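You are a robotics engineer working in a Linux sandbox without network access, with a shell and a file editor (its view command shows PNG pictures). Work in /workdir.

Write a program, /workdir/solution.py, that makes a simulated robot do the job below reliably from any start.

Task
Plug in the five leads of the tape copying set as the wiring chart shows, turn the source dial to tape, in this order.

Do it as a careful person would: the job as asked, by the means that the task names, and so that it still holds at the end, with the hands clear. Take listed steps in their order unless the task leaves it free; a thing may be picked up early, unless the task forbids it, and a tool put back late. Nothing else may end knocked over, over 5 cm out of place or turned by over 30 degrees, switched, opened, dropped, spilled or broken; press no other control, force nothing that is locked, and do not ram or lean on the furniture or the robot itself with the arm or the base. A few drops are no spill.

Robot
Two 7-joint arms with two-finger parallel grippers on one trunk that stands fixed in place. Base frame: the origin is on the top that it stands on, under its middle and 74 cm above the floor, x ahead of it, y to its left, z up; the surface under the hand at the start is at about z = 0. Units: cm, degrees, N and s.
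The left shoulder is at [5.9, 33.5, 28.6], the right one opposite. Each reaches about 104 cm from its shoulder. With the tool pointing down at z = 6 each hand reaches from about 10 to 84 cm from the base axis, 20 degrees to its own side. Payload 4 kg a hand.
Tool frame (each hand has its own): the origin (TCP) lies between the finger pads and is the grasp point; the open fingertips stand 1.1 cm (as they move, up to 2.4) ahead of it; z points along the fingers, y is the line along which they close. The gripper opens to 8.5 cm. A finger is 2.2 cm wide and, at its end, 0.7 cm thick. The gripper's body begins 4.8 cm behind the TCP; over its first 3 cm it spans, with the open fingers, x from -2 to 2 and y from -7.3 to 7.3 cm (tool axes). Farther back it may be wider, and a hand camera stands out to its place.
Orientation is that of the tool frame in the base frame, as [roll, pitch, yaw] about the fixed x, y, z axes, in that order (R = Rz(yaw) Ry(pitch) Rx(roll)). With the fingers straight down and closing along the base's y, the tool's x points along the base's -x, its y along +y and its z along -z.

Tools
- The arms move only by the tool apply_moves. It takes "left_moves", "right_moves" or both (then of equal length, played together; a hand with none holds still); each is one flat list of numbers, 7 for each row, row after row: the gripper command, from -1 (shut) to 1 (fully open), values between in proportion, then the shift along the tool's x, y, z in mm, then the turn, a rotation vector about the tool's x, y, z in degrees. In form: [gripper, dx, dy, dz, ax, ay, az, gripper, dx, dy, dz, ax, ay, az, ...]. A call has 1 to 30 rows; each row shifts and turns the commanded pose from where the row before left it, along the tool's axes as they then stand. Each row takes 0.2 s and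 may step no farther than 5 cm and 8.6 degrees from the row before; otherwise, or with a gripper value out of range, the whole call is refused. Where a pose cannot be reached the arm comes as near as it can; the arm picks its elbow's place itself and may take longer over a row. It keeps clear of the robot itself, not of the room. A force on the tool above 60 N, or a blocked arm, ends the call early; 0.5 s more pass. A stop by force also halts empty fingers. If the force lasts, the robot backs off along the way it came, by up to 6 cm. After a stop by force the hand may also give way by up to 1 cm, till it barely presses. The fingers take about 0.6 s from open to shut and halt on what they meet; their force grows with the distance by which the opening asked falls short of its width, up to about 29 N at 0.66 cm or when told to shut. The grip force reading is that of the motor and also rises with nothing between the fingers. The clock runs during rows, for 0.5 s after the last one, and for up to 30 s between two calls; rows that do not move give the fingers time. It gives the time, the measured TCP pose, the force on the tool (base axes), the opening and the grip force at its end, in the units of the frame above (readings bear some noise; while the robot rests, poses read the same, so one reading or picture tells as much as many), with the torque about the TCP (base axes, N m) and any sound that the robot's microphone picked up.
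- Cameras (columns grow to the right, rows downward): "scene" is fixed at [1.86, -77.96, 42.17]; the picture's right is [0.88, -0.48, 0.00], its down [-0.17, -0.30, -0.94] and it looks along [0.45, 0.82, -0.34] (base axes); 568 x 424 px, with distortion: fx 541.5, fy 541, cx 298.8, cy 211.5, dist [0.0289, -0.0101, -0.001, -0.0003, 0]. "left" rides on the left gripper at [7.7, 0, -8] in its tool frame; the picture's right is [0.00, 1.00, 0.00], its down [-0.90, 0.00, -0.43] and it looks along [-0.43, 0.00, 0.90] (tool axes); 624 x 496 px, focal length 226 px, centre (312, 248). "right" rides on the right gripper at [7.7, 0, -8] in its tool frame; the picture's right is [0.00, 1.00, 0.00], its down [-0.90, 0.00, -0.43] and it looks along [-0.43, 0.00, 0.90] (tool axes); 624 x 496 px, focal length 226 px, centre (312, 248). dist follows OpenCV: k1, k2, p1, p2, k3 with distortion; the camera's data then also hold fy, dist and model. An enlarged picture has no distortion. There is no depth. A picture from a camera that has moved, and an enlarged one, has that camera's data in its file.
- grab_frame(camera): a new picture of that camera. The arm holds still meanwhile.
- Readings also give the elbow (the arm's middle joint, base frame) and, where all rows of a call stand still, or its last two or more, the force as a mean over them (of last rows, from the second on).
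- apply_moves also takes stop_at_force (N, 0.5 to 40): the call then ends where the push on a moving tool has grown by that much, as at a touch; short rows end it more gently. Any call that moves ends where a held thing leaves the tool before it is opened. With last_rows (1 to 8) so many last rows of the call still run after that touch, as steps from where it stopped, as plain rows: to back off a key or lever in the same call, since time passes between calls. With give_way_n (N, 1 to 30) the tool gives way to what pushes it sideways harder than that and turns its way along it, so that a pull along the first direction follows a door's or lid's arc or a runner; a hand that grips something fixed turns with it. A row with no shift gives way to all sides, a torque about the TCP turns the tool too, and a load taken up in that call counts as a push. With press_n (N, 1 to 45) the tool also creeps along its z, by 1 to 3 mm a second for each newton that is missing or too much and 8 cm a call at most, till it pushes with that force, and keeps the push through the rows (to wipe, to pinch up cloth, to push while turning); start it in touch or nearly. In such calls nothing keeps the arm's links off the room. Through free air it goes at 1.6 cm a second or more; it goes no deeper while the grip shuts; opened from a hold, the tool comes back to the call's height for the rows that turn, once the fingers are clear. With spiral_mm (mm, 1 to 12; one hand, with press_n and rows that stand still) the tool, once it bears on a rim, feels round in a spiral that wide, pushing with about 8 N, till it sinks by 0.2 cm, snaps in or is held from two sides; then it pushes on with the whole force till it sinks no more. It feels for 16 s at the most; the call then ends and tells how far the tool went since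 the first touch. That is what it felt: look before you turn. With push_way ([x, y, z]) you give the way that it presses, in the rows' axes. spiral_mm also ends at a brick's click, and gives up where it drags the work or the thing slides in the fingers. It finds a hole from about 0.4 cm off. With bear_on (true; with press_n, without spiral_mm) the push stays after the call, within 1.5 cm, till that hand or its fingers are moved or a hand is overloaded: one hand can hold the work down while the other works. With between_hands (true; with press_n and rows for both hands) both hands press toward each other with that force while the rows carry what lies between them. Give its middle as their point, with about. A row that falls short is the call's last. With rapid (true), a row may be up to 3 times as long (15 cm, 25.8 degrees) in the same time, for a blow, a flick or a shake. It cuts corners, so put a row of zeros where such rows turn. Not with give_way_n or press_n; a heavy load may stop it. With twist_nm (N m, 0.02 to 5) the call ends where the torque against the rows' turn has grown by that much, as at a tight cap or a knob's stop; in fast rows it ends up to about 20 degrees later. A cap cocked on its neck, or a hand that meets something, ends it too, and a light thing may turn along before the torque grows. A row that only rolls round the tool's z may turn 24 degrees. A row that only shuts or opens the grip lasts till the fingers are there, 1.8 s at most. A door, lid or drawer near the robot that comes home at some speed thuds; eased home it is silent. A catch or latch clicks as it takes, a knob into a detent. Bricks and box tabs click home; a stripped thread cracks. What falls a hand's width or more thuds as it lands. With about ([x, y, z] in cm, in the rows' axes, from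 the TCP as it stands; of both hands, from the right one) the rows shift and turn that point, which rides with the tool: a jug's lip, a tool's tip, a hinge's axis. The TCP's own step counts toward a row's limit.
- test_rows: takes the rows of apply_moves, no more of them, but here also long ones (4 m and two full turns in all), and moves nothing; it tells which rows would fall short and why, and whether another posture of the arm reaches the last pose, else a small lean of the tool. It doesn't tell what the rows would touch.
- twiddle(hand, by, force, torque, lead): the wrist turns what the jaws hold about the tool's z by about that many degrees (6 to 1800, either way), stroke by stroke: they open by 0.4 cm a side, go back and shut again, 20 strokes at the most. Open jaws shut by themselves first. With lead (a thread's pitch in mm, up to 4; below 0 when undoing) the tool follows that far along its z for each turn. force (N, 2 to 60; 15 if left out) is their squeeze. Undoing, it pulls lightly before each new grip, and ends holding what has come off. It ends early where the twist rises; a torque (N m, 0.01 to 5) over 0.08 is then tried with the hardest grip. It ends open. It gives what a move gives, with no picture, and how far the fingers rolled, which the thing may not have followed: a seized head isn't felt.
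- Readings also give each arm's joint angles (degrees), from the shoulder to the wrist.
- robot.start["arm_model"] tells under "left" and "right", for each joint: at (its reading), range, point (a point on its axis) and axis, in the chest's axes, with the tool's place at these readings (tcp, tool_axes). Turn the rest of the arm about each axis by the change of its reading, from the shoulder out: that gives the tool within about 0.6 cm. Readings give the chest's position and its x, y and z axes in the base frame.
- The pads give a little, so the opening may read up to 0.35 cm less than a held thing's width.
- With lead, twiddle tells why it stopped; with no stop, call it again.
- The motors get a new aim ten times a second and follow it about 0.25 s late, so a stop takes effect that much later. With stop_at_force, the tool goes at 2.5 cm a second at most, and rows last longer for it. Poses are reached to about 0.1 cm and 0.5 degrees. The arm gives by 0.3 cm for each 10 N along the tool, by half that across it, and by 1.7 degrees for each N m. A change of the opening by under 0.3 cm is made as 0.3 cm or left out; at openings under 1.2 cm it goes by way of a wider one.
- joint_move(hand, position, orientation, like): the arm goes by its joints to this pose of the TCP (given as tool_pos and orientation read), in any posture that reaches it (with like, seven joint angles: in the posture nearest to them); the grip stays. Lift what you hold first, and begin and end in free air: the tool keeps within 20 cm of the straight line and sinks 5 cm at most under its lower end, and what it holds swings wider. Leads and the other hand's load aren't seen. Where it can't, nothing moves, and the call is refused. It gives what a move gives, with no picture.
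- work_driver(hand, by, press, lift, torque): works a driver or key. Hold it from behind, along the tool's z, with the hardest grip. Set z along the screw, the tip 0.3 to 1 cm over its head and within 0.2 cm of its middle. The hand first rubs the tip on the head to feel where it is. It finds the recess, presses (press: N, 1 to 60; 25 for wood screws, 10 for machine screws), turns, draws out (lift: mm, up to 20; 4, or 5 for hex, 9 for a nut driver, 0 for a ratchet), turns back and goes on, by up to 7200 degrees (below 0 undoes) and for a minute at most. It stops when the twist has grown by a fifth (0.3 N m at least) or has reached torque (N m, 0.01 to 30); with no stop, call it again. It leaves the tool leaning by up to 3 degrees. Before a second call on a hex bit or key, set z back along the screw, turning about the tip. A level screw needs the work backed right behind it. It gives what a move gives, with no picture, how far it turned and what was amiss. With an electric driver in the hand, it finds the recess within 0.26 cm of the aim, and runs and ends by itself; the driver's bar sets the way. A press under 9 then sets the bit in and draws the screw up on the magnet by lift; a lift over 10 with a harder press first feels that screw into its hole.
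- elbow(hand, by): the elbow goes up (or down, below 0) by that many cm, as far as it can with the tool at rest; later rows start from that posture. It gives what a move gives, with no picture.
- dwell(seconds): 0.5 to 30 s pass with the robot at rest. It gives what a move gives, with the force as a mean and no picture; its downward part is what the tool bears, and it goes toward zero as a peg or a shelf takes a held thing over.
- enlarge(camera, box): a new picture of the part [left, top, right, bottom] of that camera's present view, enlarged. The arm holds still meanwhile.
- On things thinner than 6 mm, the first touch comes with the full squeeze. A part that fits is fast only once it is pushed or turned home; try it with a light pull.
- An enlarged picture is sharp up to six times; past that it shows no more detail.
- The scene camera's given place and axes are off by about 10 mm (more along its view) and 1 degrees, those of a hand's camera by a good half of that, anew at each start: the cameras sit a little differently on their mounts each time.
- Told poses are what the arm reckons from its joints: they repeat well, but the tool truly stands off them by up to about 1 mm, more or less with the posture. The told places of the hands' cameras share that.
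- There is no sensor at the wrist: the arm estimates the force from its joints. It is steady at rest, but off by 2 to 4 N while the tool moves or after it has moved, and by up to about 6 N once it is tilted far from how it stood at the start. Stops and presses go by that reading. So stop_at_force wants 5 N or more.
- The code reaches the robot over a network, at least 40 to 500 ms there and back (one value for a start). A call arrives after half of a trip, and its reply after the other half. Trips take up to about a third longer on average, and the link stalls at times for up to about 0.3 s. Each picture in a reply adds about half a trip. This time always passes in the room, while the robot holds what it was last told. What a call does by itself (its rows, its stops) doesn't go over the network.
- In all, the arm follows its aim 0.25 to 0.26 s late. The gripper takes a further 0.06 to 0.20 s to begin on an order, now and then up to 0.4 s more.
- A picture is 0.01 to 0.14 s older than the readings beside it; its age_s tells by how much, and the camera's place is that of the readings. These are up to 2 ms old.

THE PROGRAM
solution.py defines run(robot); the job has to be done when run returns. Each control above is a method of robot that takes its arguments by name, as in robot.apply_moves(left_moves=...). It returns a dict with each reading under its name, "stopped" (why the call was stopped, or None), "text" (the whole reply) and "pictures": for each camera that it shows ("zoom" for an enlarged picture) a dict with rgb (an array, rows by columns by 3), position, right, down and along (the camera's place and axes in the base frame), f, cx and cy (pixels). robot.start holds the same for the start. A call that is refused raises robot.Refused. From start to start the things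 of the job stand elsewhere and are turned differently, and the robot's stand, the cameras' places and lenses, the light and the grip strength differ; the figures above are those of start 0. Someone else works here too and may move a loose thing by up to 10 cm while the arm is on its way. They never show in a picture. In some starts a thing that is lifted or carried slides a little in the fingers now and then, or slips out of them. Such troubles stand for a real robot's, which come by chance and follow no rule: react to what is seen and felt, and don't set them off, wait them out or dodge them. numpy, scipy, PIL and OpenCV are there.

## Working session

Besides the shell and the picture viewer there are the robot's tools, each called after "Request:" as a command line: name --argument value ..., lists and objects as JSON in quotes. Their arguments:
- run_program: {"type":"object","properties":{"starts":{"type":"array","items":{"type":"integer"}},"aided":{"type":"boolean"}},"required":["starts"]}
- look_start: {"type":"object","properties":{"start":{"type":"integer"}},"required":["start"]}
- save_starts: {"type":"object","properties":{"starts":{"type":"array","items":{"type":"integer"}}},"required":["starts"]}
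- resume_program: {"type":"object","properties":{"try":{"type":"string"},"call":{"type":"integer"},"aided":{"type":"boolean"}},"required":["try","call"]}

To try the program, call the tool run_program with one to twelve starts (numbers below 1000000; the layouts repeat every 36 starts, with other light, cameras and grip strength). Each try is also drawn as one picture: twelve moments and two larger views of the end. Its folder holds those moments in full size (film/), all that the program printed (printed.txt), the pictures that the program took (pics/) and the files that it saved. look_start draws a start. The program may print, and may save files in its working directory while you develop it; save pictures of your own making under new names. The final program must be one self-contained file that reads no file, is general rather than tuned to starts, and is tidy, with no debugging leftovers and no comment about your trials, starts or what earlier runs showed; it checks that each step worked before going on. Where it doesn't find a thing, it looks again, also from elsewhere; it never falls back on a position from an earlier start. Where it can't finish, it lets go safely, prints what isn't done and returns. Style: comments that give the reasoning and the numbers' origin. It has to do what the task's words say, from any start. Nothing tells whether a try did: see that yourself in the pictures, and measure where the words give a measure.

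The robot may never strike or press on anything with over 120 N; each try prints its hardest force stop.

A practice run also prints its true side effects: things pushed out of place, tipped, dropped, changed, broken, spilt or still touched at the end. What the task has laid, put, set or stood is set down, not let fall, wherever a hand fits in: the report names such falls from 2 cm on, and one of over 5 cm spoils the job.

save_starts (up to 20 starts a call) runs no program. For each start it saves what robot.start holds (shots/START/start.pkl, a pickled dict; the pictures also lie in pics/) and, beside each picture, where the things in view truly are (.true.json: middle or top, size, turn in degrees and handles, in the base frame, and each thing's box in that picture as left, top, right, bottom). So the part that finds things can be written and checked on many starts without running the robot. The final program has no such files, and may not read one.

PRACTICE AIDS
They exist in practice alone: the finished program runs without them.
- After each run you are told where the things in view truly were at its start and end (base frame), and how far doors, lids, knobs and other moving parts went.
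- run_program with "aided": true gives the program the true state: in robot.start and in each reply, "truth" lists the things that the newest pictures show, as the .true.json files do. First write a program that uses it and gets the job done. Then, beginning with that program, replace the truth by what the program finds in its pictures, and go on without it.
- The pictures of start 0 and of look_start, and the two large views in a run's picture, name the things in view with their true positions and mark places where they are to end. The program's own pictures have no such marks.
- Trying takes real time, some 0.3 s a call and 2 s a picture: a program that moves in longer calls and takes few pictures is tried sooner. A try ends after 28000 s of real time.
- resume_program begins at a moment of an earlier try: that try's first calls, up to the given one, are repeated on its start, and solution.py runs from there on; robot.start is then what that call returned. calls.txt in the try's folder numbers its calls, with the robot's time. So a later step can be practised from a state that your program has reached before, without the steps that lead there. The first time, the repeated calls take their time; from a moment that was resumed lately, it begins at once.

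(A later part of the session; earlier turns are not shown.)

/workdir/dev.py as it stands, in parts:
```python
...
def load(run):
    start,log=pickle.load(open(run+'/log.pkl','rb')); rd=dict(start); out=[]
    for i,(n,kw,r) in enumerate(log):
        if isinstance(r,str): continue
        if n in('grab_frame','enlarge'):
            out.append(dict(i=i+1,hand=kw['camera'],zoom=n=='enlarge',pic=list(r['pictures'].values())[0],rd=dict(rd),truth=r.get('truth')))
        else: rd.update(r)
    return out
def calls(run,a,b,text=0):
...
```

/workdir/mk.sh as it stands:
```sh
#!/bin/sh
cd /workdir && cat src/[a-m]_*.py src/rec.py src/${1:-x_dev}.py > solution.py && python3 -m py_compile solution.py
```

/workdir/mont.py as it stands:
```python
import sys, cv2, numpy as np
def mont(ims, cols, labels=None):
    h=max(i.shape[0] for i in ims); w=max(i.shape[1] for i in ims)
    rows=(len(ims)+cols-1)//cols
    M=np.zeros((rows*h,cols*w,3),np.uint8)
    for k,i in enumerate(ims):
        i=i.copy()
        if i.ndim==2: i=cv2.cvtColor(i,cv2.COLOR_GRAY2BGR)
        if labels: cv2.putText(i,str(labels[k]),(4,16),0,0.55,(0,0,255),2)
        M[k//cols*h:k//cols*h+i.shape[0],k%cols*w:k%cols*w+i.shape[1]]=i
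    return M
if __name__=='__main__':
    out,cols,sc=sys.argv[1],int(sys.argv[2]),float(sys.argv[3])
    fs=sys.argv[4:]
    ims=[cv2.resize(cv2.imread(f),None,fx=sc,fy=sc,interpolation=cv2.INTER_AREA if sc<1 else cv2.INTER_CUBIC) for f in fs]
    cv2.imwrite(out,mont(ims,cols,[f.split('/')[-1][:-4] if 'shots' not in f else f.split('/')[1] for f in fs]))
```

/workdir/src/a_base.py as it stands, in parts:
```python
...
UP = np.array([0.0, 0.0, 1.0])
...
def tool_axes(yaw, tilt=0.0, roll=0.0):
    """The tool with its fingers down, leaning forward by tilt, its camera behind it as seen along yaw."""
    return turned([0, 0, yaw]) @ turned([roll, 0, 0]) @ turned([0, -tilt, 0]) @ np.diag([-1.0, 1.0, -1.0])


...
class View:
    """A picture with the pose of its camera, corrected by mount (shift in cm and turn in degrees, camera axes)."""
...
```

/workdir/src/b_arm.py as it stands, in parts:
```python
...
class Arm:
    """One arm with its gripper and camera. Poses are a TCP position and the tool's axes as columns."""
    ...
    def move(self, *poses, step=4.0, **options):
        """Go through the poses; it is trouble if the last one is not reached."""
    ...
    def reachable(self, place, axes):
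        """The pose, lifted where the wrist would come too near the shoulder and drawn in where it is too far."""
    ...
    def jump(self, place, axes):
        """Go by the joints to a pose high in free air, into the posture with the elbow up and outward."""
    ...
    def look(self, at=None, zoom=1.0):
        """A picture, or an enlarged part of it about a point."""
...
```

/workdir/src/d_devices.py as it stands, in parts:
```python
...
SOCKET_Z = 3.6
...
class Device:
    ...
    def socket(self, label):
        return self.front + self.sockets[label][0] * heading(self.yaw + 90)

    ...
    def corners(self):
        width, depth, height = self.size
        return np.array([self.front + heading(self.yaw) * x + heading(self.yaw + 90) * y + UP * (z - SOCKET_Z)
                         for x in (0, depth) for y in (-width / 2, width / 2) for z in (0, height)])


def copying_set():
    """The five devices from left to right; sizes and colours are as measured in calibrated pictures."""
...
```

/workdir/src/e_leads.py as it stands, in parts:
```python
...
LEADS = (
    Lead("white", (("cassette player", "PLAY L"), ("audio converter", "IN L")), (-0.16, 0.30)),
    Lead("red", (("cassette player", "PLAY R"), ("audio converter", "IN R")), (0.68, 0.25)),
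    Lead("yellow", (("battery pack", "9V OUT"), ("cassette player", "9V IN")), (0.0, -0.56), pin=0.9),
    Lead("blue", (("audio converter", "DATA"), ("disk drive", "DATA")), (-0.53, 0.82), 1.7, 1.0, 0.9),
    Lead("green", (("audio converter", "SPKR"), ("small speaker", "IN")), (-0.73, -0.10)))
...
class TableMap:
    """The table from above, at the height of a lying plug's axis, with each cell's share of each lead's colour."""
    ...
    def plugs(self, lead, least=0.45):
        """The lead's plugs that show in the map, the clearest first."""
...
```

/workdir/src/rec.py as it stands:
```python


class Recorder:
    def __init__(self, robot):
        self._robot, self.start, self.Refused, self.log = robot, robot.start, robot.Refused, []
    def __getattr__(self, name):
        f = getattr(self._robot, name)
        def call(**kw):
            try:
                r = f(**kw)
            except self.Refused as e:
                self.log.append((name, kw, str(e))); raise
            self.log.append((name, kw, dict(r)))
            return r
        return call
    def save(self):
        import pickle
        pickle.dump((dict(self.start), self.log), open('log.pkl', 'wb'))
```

View /workdir/v/a.png

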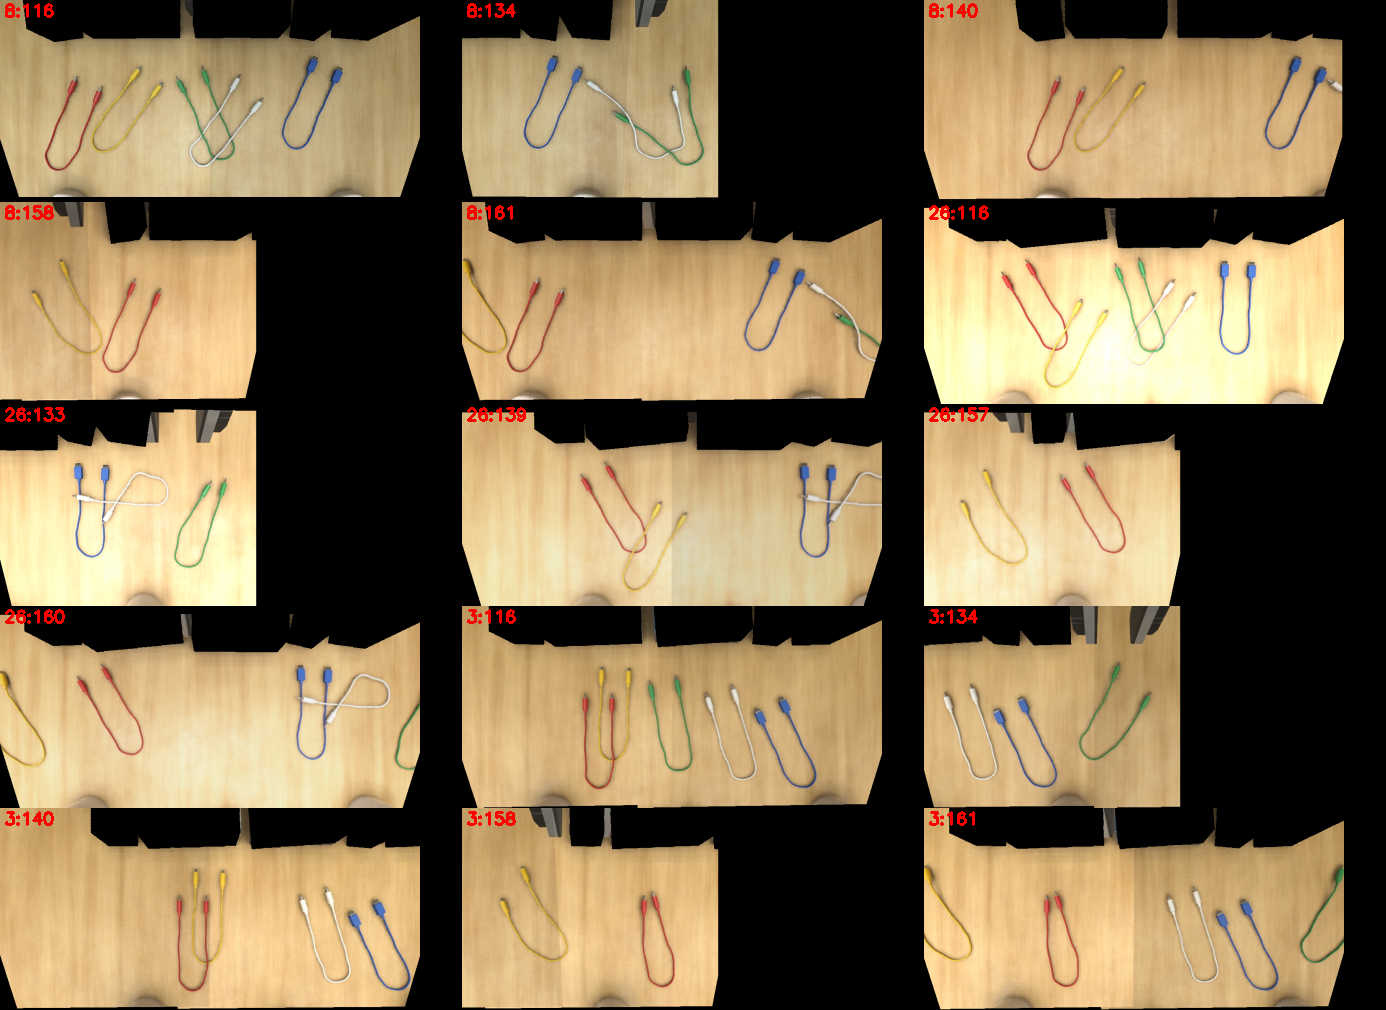

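```bash
cd /workdir && ls runs/018_start8/film; sed -n 123,131p runs/018_start8/calls.txt | cut -c1-150; python3 - <<'E'
from dev import *
calls('runs/018_start8',123,131)
F=sorted(glob.glob('runs/018_start8/film/*'))
cv2.imwrite('v/a.png',mont([cv2.resize(cv2.imread(f),None,fx=.8,fy=.8) for f in F[6:10]],2))
s,log=pickle.load(open('runs/018_start20/log.pkl','rb'))
print(log[50][2]['text'][:300], log[50][2]['left_joint angles'], log[49][2]['left_joint angles'], log[50][2]['right_tool_pos'])
E
```

```text
00_0s.png
01_23s.png
02_43s.png
03_61s.png
04_82s.png
05_99s.png
06_113s.png
07_135s.png
08_161s.png
09_195s.png
10_236s.png
11_264s.png
123 171.8 s apply_moves
124 178.4 s apply_moves
125 185.0 s apply_moves
126 191.6 s apply_moves
127 194.7 s apply_moves
128 195.5 s apply_moves
129 198.2 s apply_moves
130 199.4 s apply_moves
131 200.4 s apply_moves
123 171.8 r 2 sum [0. 0. 0.]  [37.74, 0.57, 2.55] [179.9, 0.3, -160.8] F [0.7, 0.4, 2.0] gap 1.19 29.8  
124 178.4 r 30 sum [  60.    0. -440.]  [32.27, -1.4, 46.68] [179.9, -0.1, -160.2] F [0.6, 1.3, 0.2] gap 1.19 29.8  
125 185.0 r 30 sum [ -75. -427.   -0.]  [42.0, -44.4, 46.65] [179.9, -0.1, 165.1] F [0.4, 0.8, -1.0] gap 1.19 29.8  
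126 191.6 r 30 sum [ 113. -116.  298.]  [27.53, -51.52, 16.93] [179.9, -0.1, 160.2] F [1.4, 0.7, 1.8] gap 1.19 29.9  
127 194.7 r 12 sum [-113.  -15.  123.]  [37.6, -56.68, 4.66] [179.9, -0.1, 160.2] F [0.2, 1.5, -0.1] gap 1.19 29.8  
128 195.5 r 1 sum [ 2. -1.  1.]  [37.33, -56.66, 4.58] [180.0, -0.1, 160.2] F [-0.6, 0.8, -0.1] gap 1.19 29.3  
129 198.2 r 11 sum [-0. -0. 20.] {'stop_at_force': 7} [37.38, -56.71, 2.53] [180.0, 0.0, 160.2] F [-0.5, 1.3, 2.9] gap 1.19 30.0  
130 199.4 r 2 sum [0. 0. 0.]  [37.37, -56.68, 2.46] [180.0, 0.0, 160.2] F [-0.9, 1.8, 0.3] gap 2.05 0.0  
131 200.4 r 2 sum [  0.   0. -60.]  [37.3, -56.68, 8.51] [180.0, 0.0, 160.2] F [-0.1, 0.6, -1.3] gap 2.05 0.2  
time: 78.7
left_tool_pos: [35.64, 3.45, 35.01]
left_orientation: [-179.8, -5.7, 179.7]
left_contact_force: [-0.9, 0.3, -0.1]
left_moment: [-0.07, -0.1, 0.12]
left_finger_gap: 0.0
left_grasp_force: 21.8
left_joint angles: [175.3, -36.6, 96.2, 79.3, 30.9, 96.3, 105.7]
left_elbow: [30.61, 33.82, 62.71] [175.3, -36.6, 96.2, 79.3, 30.9, 96.3, 105.7] [152.1, -36.1, 118.9, 129.3, 71.3, 38.7, 97.2] [32.0, -59.97, 27.96]
```

View /workdir/v/a.png

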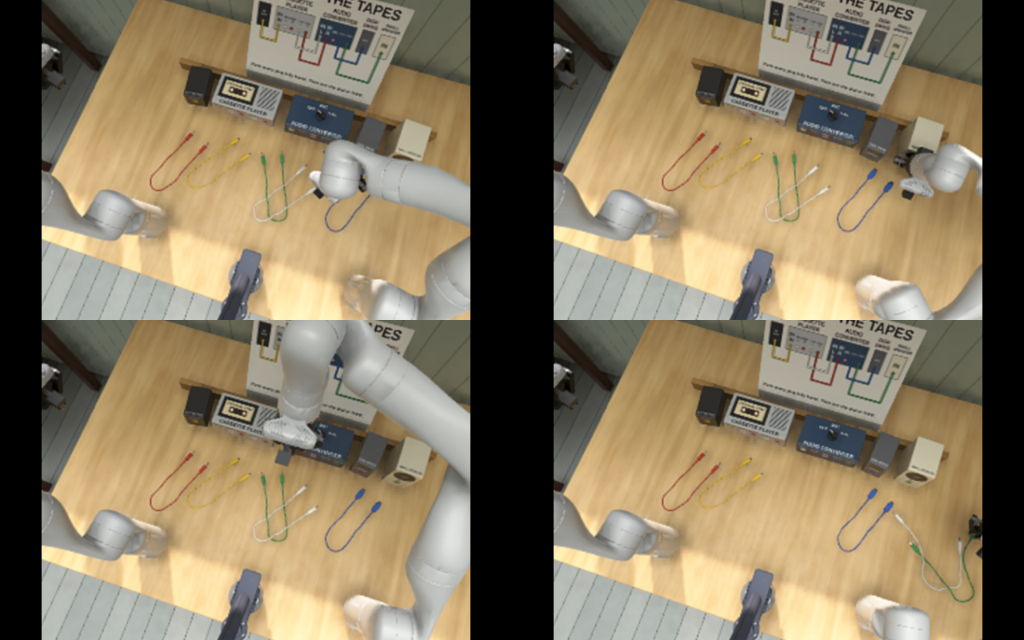

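```bash
cd /workdir && cat > src/x_hang.py <<'E'
def run(robot):
    robot = Recorder(robot)
    rd = dict(robot.start)
    a, b = Arm(robot, 'right', rd), Arm(robot, 'left', rd)
    a.opening = 0
    b.jump([34, 40, 30], tool_axes(0, 0))
    b.move((np.array([30, 28, 26.]), tool_axes(0, 0, -75)))
    p, ax = a.place, a.axes
    for z in (12, 22, 32, 40, 47, 56):
        a.move(a.reachable(np.array([32, -1.4, z]), ax), step=1.5)
        b.look()
    robot.dwell(seconds=3)
    b.look()
    a.move((a.place - 8 * UP, tool_axes(20, 60)), step=1.5)
    b.look()
    robot.save()
def note(*a): pass
E
./mk.sh x_hang
```

```text
(no output)
```

Request:
resume_program --try "018_start8" --call 123

```text
start 8: the program crashed; ended at 191 s after 14 calls; force stops 0; side effects: sp green lead b is still touched; picture: runs/019_start8/film.png
truly, at the start (base frame, cm): red lead middle [23.3, 33.8, 0.3]; red plug middle [35.5, 32.2, 0.6], turned -112.0 degrees; red plug middle [33.0, 26.3, 0.6], turned -112.0 degrees; yellow lead middle [26.9, 21.7, 0.3]; yellow plug middle [38.2, 17.4, 0.6], turned -126.0 degrees; yellow plug middle [34.4, 12.2, 0.6], turned -126.0 degrees; green lead middle [25.8, -1.1, 0.4]; green plug middle [35.6, 6.5, 0.6], turned -62.0 degrees; green plug middle [37.9, 0.7, 0.6], turned -70.0 degrees; white lead middle [23.9, -2.1, 0.5]; white plug middle [36.2, -6.5, 0.6], turned -119.0 degrees; white plug middle [30.7, -11.6, 0.6], turned -129.0 degrees; blue lead middle [28.4, -23.1, 0.3]; blue plug middle [40.4, -24.7, 0.5], turned -113.0 degrees; blue plug middle [37.8, -30.6, 0.5], turned -113.0 degrees; source dial middle [52.9, -7.0, 8.1], turned to 0.0 degrees (shut 0.0, open 120.0)
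truly, at the end (base frame, cm): red lead middle [23.3, 33.8, 0.3]; red plug middle [35.5, 32.2, 0.6], turned -112.0 degrees; red plug middle [33.0, 26.3, 0.6], turned -112.0 degrees; yellow lead middle [26.9, 21.7, 0.3]; yellow plug middle [38.2, 17.4, 0.6], turned -126.0 degrees; yellow plug middle [34.4, 12.2, 0.6], turned -126.0 degrees; green lead middle [27.6, -3.2, 33.4]; green plug middle [28.9, -0.4, 12.3], turned 86.0 degrees; green plug middle [31.7, -2.0, 51.2], turned -71.0 degrees; white lead middle [27.0, -5.7, 19.1]; white plug middle [24.4, -8.1, 18.5], turned 37.0 degrees; white plug middle [28.7, -12.4, 2.2], turned 90.0 degrees; blue lead middle [28.4, -23.1, 0.3]; blue plug middle [40.4, -24.7, 0.5], turned -113.0 degrees; blue plug middle [37.8, -30.6, 0.5], turned -113.0 degrees; source dial middle [53.0, -6.9, 8.1], turned to 0.0 degrees (shut 0.0, open 120.0)
truly, parts that move: source dial turns from 0 (shut) to 120 (open) degrees: 0 at the start, 0 to 0 on the way, 0 at the end
Traceback (most recent call last):
  File "solution.py", line 1214, in run
    a.move(a.reachable(np.array([32, -1.4, z]), ax), step=1.5)
    ~~~~~~^^^^^^^^^^^^^^^^^^^^^^^^^^^^^^^^^^^^^^^^^^^^^^^^^^^^
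  File "solution.py", line 149, in move
    raise Trouble(f"the {self.name} hand ended {miss:.1f} cm off its goal ({reply['stopped'] or 'out of reach'})")
<run_path>.Trouble: the right hand ended 2.8 cm off its goal (out of reach)
```

```bash
cd /workdir && ls runs/019_start8/pics | grep png; python3 - <<'E'
from dev import *
F=sorted(f for f in glob.glob('runs/019_start8/pics/*left*') if f.endswith(('png','jpg')))
cv2.imwrite('v/a.png',mont([cv2.resize(np.rot90(cv2.imread(f),-1)[40:560,120:420].copy(),None,fx=.9,fy=.9) for f in F[-5:]],5))
E
```

```text
153_left.png
155_left.png
157_left.png
159_left.png
161_left.png
```

View /workdir/v/a.png

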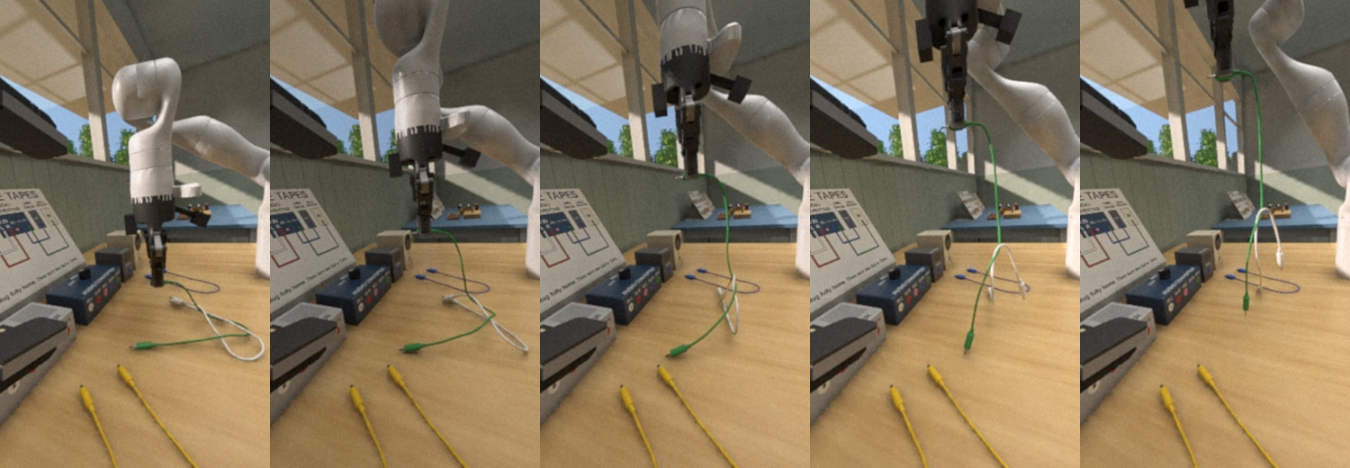

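```bash
cd /workdir && python3 - <<'E'
from dev import *
ims=[]
for s,i,c in ((8,116,(26,-2)),(26,116,(27,0)),(26,139,(25,22)),(3,116,(26,20)),(8,134,(27,-48))):
    m=[m for m in pickle.load(open(f'runs/018_start{s}/dev.pkl','rb'))['maps'] if m['i']==i][0]
    a=int((c[0]-m['x'][0])*10); b=int((c[1]-m['y'][0])*10)
    ims.append(cv2.resize(m['rgb'][a-130:a+130,max(b-110,0):b+110][::-1,::-1,::-1],(440,520),interpolation=cv2.INTER_CUBIC))
cv2.imwrite('v/a.png',mont(ims,3))
E
```

```text
(no output)
```

View /workdir/v/a.png

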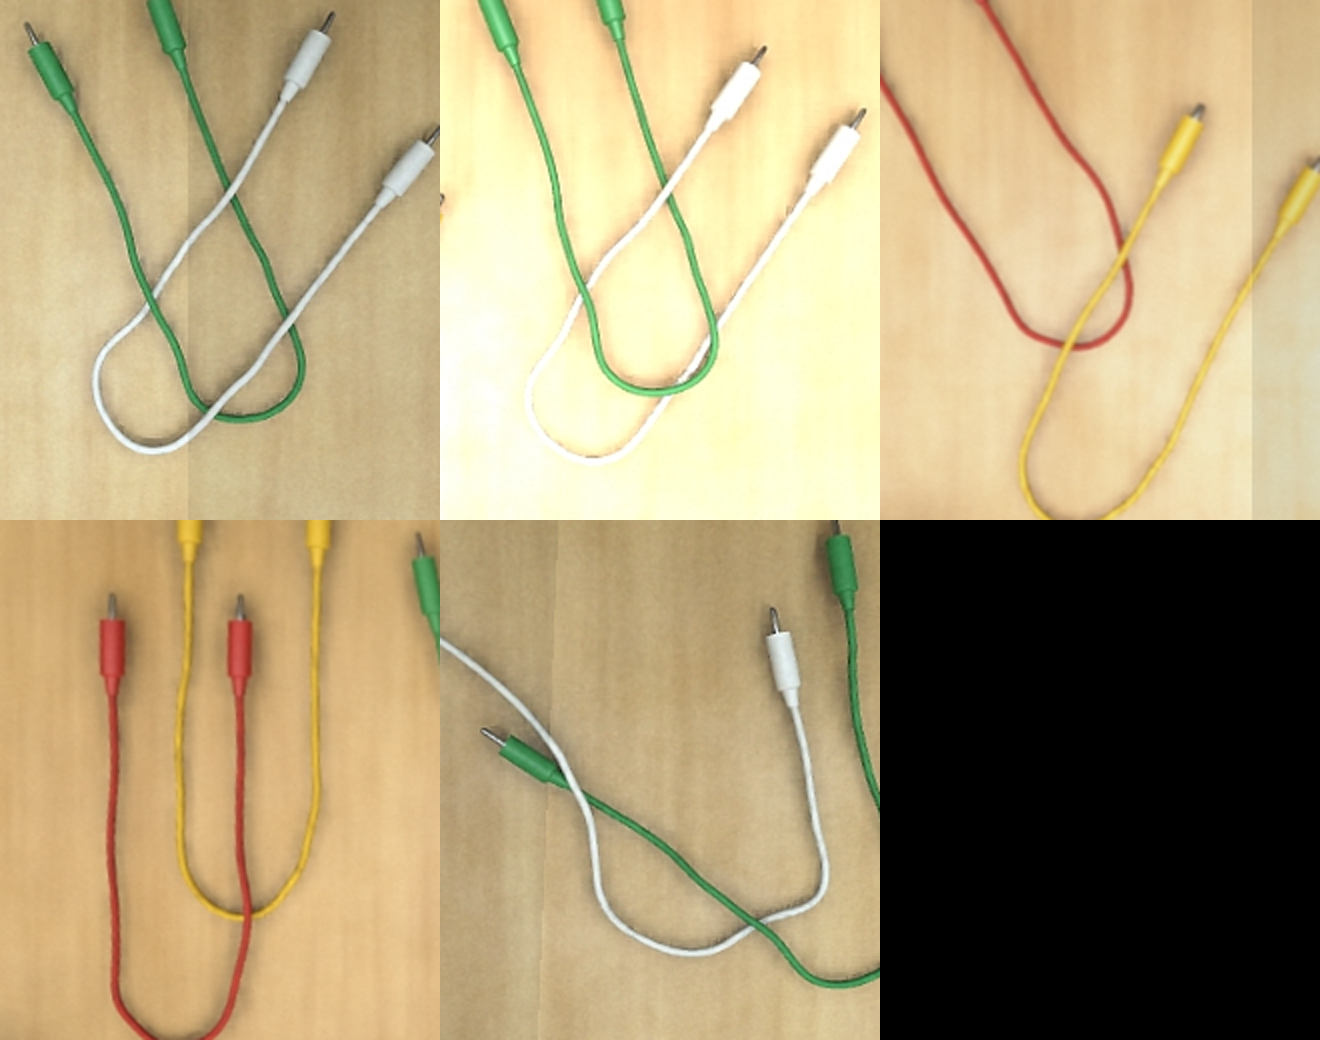

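```bash
cd /workdir && python3 - <<'E'
from dev import *
s,log=pickle.load(open('runs/018_start20/log.pkl','rb'))
for i,(n,kw,r) in enumerate(log):
    if n in('apply_moves','joint_move') and i>18 and i<50 and not isinstance(r,str): print(i+1,np.round(r['left_tool_pos']),np.round(r['left_orientation']),np.round(r['left_joint angles']),np.round(r['left_elbow']))
print([j['range'] for j in s['arm_model']['left']['joints']] if 'joints' in s['arm_model']['left'] else s['arm_model']['left'])
for run in sorted(glob.glob('runs/01[78]*')):
    s,log=pickle.load(open(run+'/log.pkl','rb'))
    for h in('left','right'):
        J=np.array([r[h+'_joint angles'] for n,kw,r in log if n=='apply_moves' and h+'_moves' in kw and not isinstance(r,str)])
        if len(J): print(run[5:],h,J.min(0).round(),J.max(0).round())
E
```

```text
21 [33. 23. 18.] [-180.   20.  180.] [  3.  -0. -27. 139.  22.  26. 131.] [ 5. 34. 71.]
24 [35. 16. 18.] [-180.   20. -150.] [ 29.  13. -22. 124.  36.  46.  74.] [14. 29. 70.]
27 [33. 40. 16.] [180.  10. 180.] [ 82. -16.  91. 138.  26.  34. 170.] [ 6. 44. 69.]
30 [36. 34. 18.] [-180.   20. -150.] [ 68.  -2.  56. 140.  31.  29. 112.] [ 6. 34. 71.]
33 [36. 39. 12.] [180.  10. 180.] [106. -28. 106. 138.  52.  34. 140.] [13. 51. 66.]
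37 [38. 34. 14.] [-180.   20. -144.] [145. -14. 130. 140.  59.  30.  80.] [15. 37. 70.]
39 [42. 39.  8.] [-180.   14.  178.] [125. -34. 128. 135.  72.  24. 125.] [20. 51. 64.]
40 [42. 39.  8.] [-180.   14.  178.] [125. -34. 127. 135.  72.  24. 126.] [20. 51. 64.]
41 [42. 39.  4.] [-180.   15.  178.] [134. -38. 140. 137.  97.  19. 102.] [25. 50. 62.]
42 [45. 39.  4.] [180.  15. 178.] [136. -40. 139. 131.  86.  21. 113.] [26. 50. 61.]
43 [44. 39.  4.] [180.  15. 178.] [135. -38. 140. 134.  94.  19. 105.] [25. 50. 62.]
44 [44. 39. 10.] [180.  15. 178.] [119. -36. 116. 132.  69.  32. 128.] [19. 54. 63.]
45 [44. 22.  8.] [-180.   14.  178.] [159. -35. 130. 129.  73.  32.  96.] [29. 40. 63.]
46 [44. 22.  8.] [-180.   15.  178.] [159. -35. 130. 130.  73.  32.  96.] [29. 40. 63.]
47 [44. 22.  4.] [180.  15. 178.] [162. -42. 133. 132.  90.  33.  80.] [33. 40. 60.]
48 [45. 22.  4.] [180.  14. 178.] [161. -44. 132. 129.  86.  34.  86.] [34. 41. 59.]
49 [44. 22.  4.] [-180.   15.  178.] [161. -42. 132. 132.  91.  34.  79.] [33. 41. 60.]
50 [44. 22. 10.] [-180.   15.  178.] [152. -36. 119. 129.  71.  39.  97.] [28. 43. 63.]
{'at': [22.7, -0.72, -5.54, 83.61, -0.08, 97.12, 151.77], 'range': [[-175.0, 175.0], [-126.0, 126.0], [-175.0, 175.0], [2.0, 145.0], [-175.0, 175.0], [-117.0, 117.0], [-175.0, 175.0]], 'point': [[6.0, 33.0, -12.83], [6.21, 33.5, 0.0], [6.21, 34.19, 21.04], [5.66, 33.73, 42.08], [23.58, 23.38, 44.65], [32.83, 18.39, 45.96], [32.82, 18.37, 29.22]], 'axis': [[0.0, 0.0, -1.0], [0.3859, 0.9225, 0.0], [-0.0116, 0.0049, 0.9999], [0.4731, 0.881, 0.0012], [0.8742, -0.4696, 0.1237], [0.4733, 0.8809, -0.0001], [-0.0002, 0.0, -1.0]], 'slides': [False, False, False, False, False, False, False], 'tcp': [32.82, 18.37, 15.01], 'tool_axes': [[-1.0, 0.0004, 0.0002], [0.0004, 1.0, 0.0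], [-0.0002, 0.0, -1.0]]}
017_start0 left [-25.  -6. -56.  32. -16.  -7.  52.] [ 77.  63.  74. 141.  69. 100. 175.]
017_start0 right [-29.  -5. -53.  30.  -1.  -2.  57.] [110.  72.  65. 142.  63. 100. 175.]
017_start10 left [-28.  -6. -41.  32. -12.   0.  50.] [ 87.  65.  90. 140.  67.  99. 175.]
017_start10 right [-16.  -4. -47.  26.  -1.  -3.  54.] [110.  76.  63. 141.  57.  99. 176.]
018_start20 left [  3. -44. -40.  49.  -2.  16.  50.] [175.  55. 140. 140.  97.  98. 170.]
018_start26 left [-43. -58. -58.  50.  -3.  -1.  51.] [176.  55. 115. 140.  77. 114. 175.]
018_start26 right [-99.   1. -95.  52.  -1.  -1.  58.] [109.  48.  46. 139.  62. 109. 176.]
018_start3 left [-63. -60. -60.  49.  -2.   1.  51.] [175.  55. 113. 141.  85. 114. 175.]
018_start3 right [-110.   -0. -105.   42.   -3.   -4.   59.] [111.  51.  52. 140.  59. 113. 176.]
018_start8 left [ -76.   -7. -100.   49.   -2.    0.   51.] [ 87.  58.  91. 140.  70. 115. 175.]
018_start8 right [ -98.   13. -110.   58.   -1.    5.   46.] [108.  69.  44. 139.  95. 114. 148.]
```

```bash
cd /workdir && python3 - <<'E'
from dev import *
L={l['i']:l for l in load('runs/017_start0')}; d=pickle.load(open('runs/017_start0/dev.pkl','rb'))
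m=[m for m in d['maps'] if m['i']==471][0]; D=copying_set()
for n,x in D.items(): x.front,x.yaw=m['devices'][n]
v=View(L[468]['pic'],d['mounts']['right']); s=D['small speaker'].socket('IN'); print(v.eye,s)
t=TableMap([v],s[0]+np.array([-9,3]),s[1]+np.array([-6,6]),.05,[o.corners() for o in D.values()],SOCKET_Z)
print([(p.front,p.yaw,p.likeness) for p in t.plugs(LEADS[4],0.1)])
cv2.imwrite('v/a.png',mont([cv2.resize(x,(420,360)) for x in (L[152]['pic']['rgb'][...,::-1],v.rgb[...,::-1],t.rgb[::-1,::-1,::-1].copy())],3))
E
```

```text
[ 44.61 -32.35  28.5 ] [ 46.66 -32.62   3.6 ]
[(array([ 46.26, -33.53,   0.6 ]), np.float64(-4.5), 0.9830381274223328)]
```

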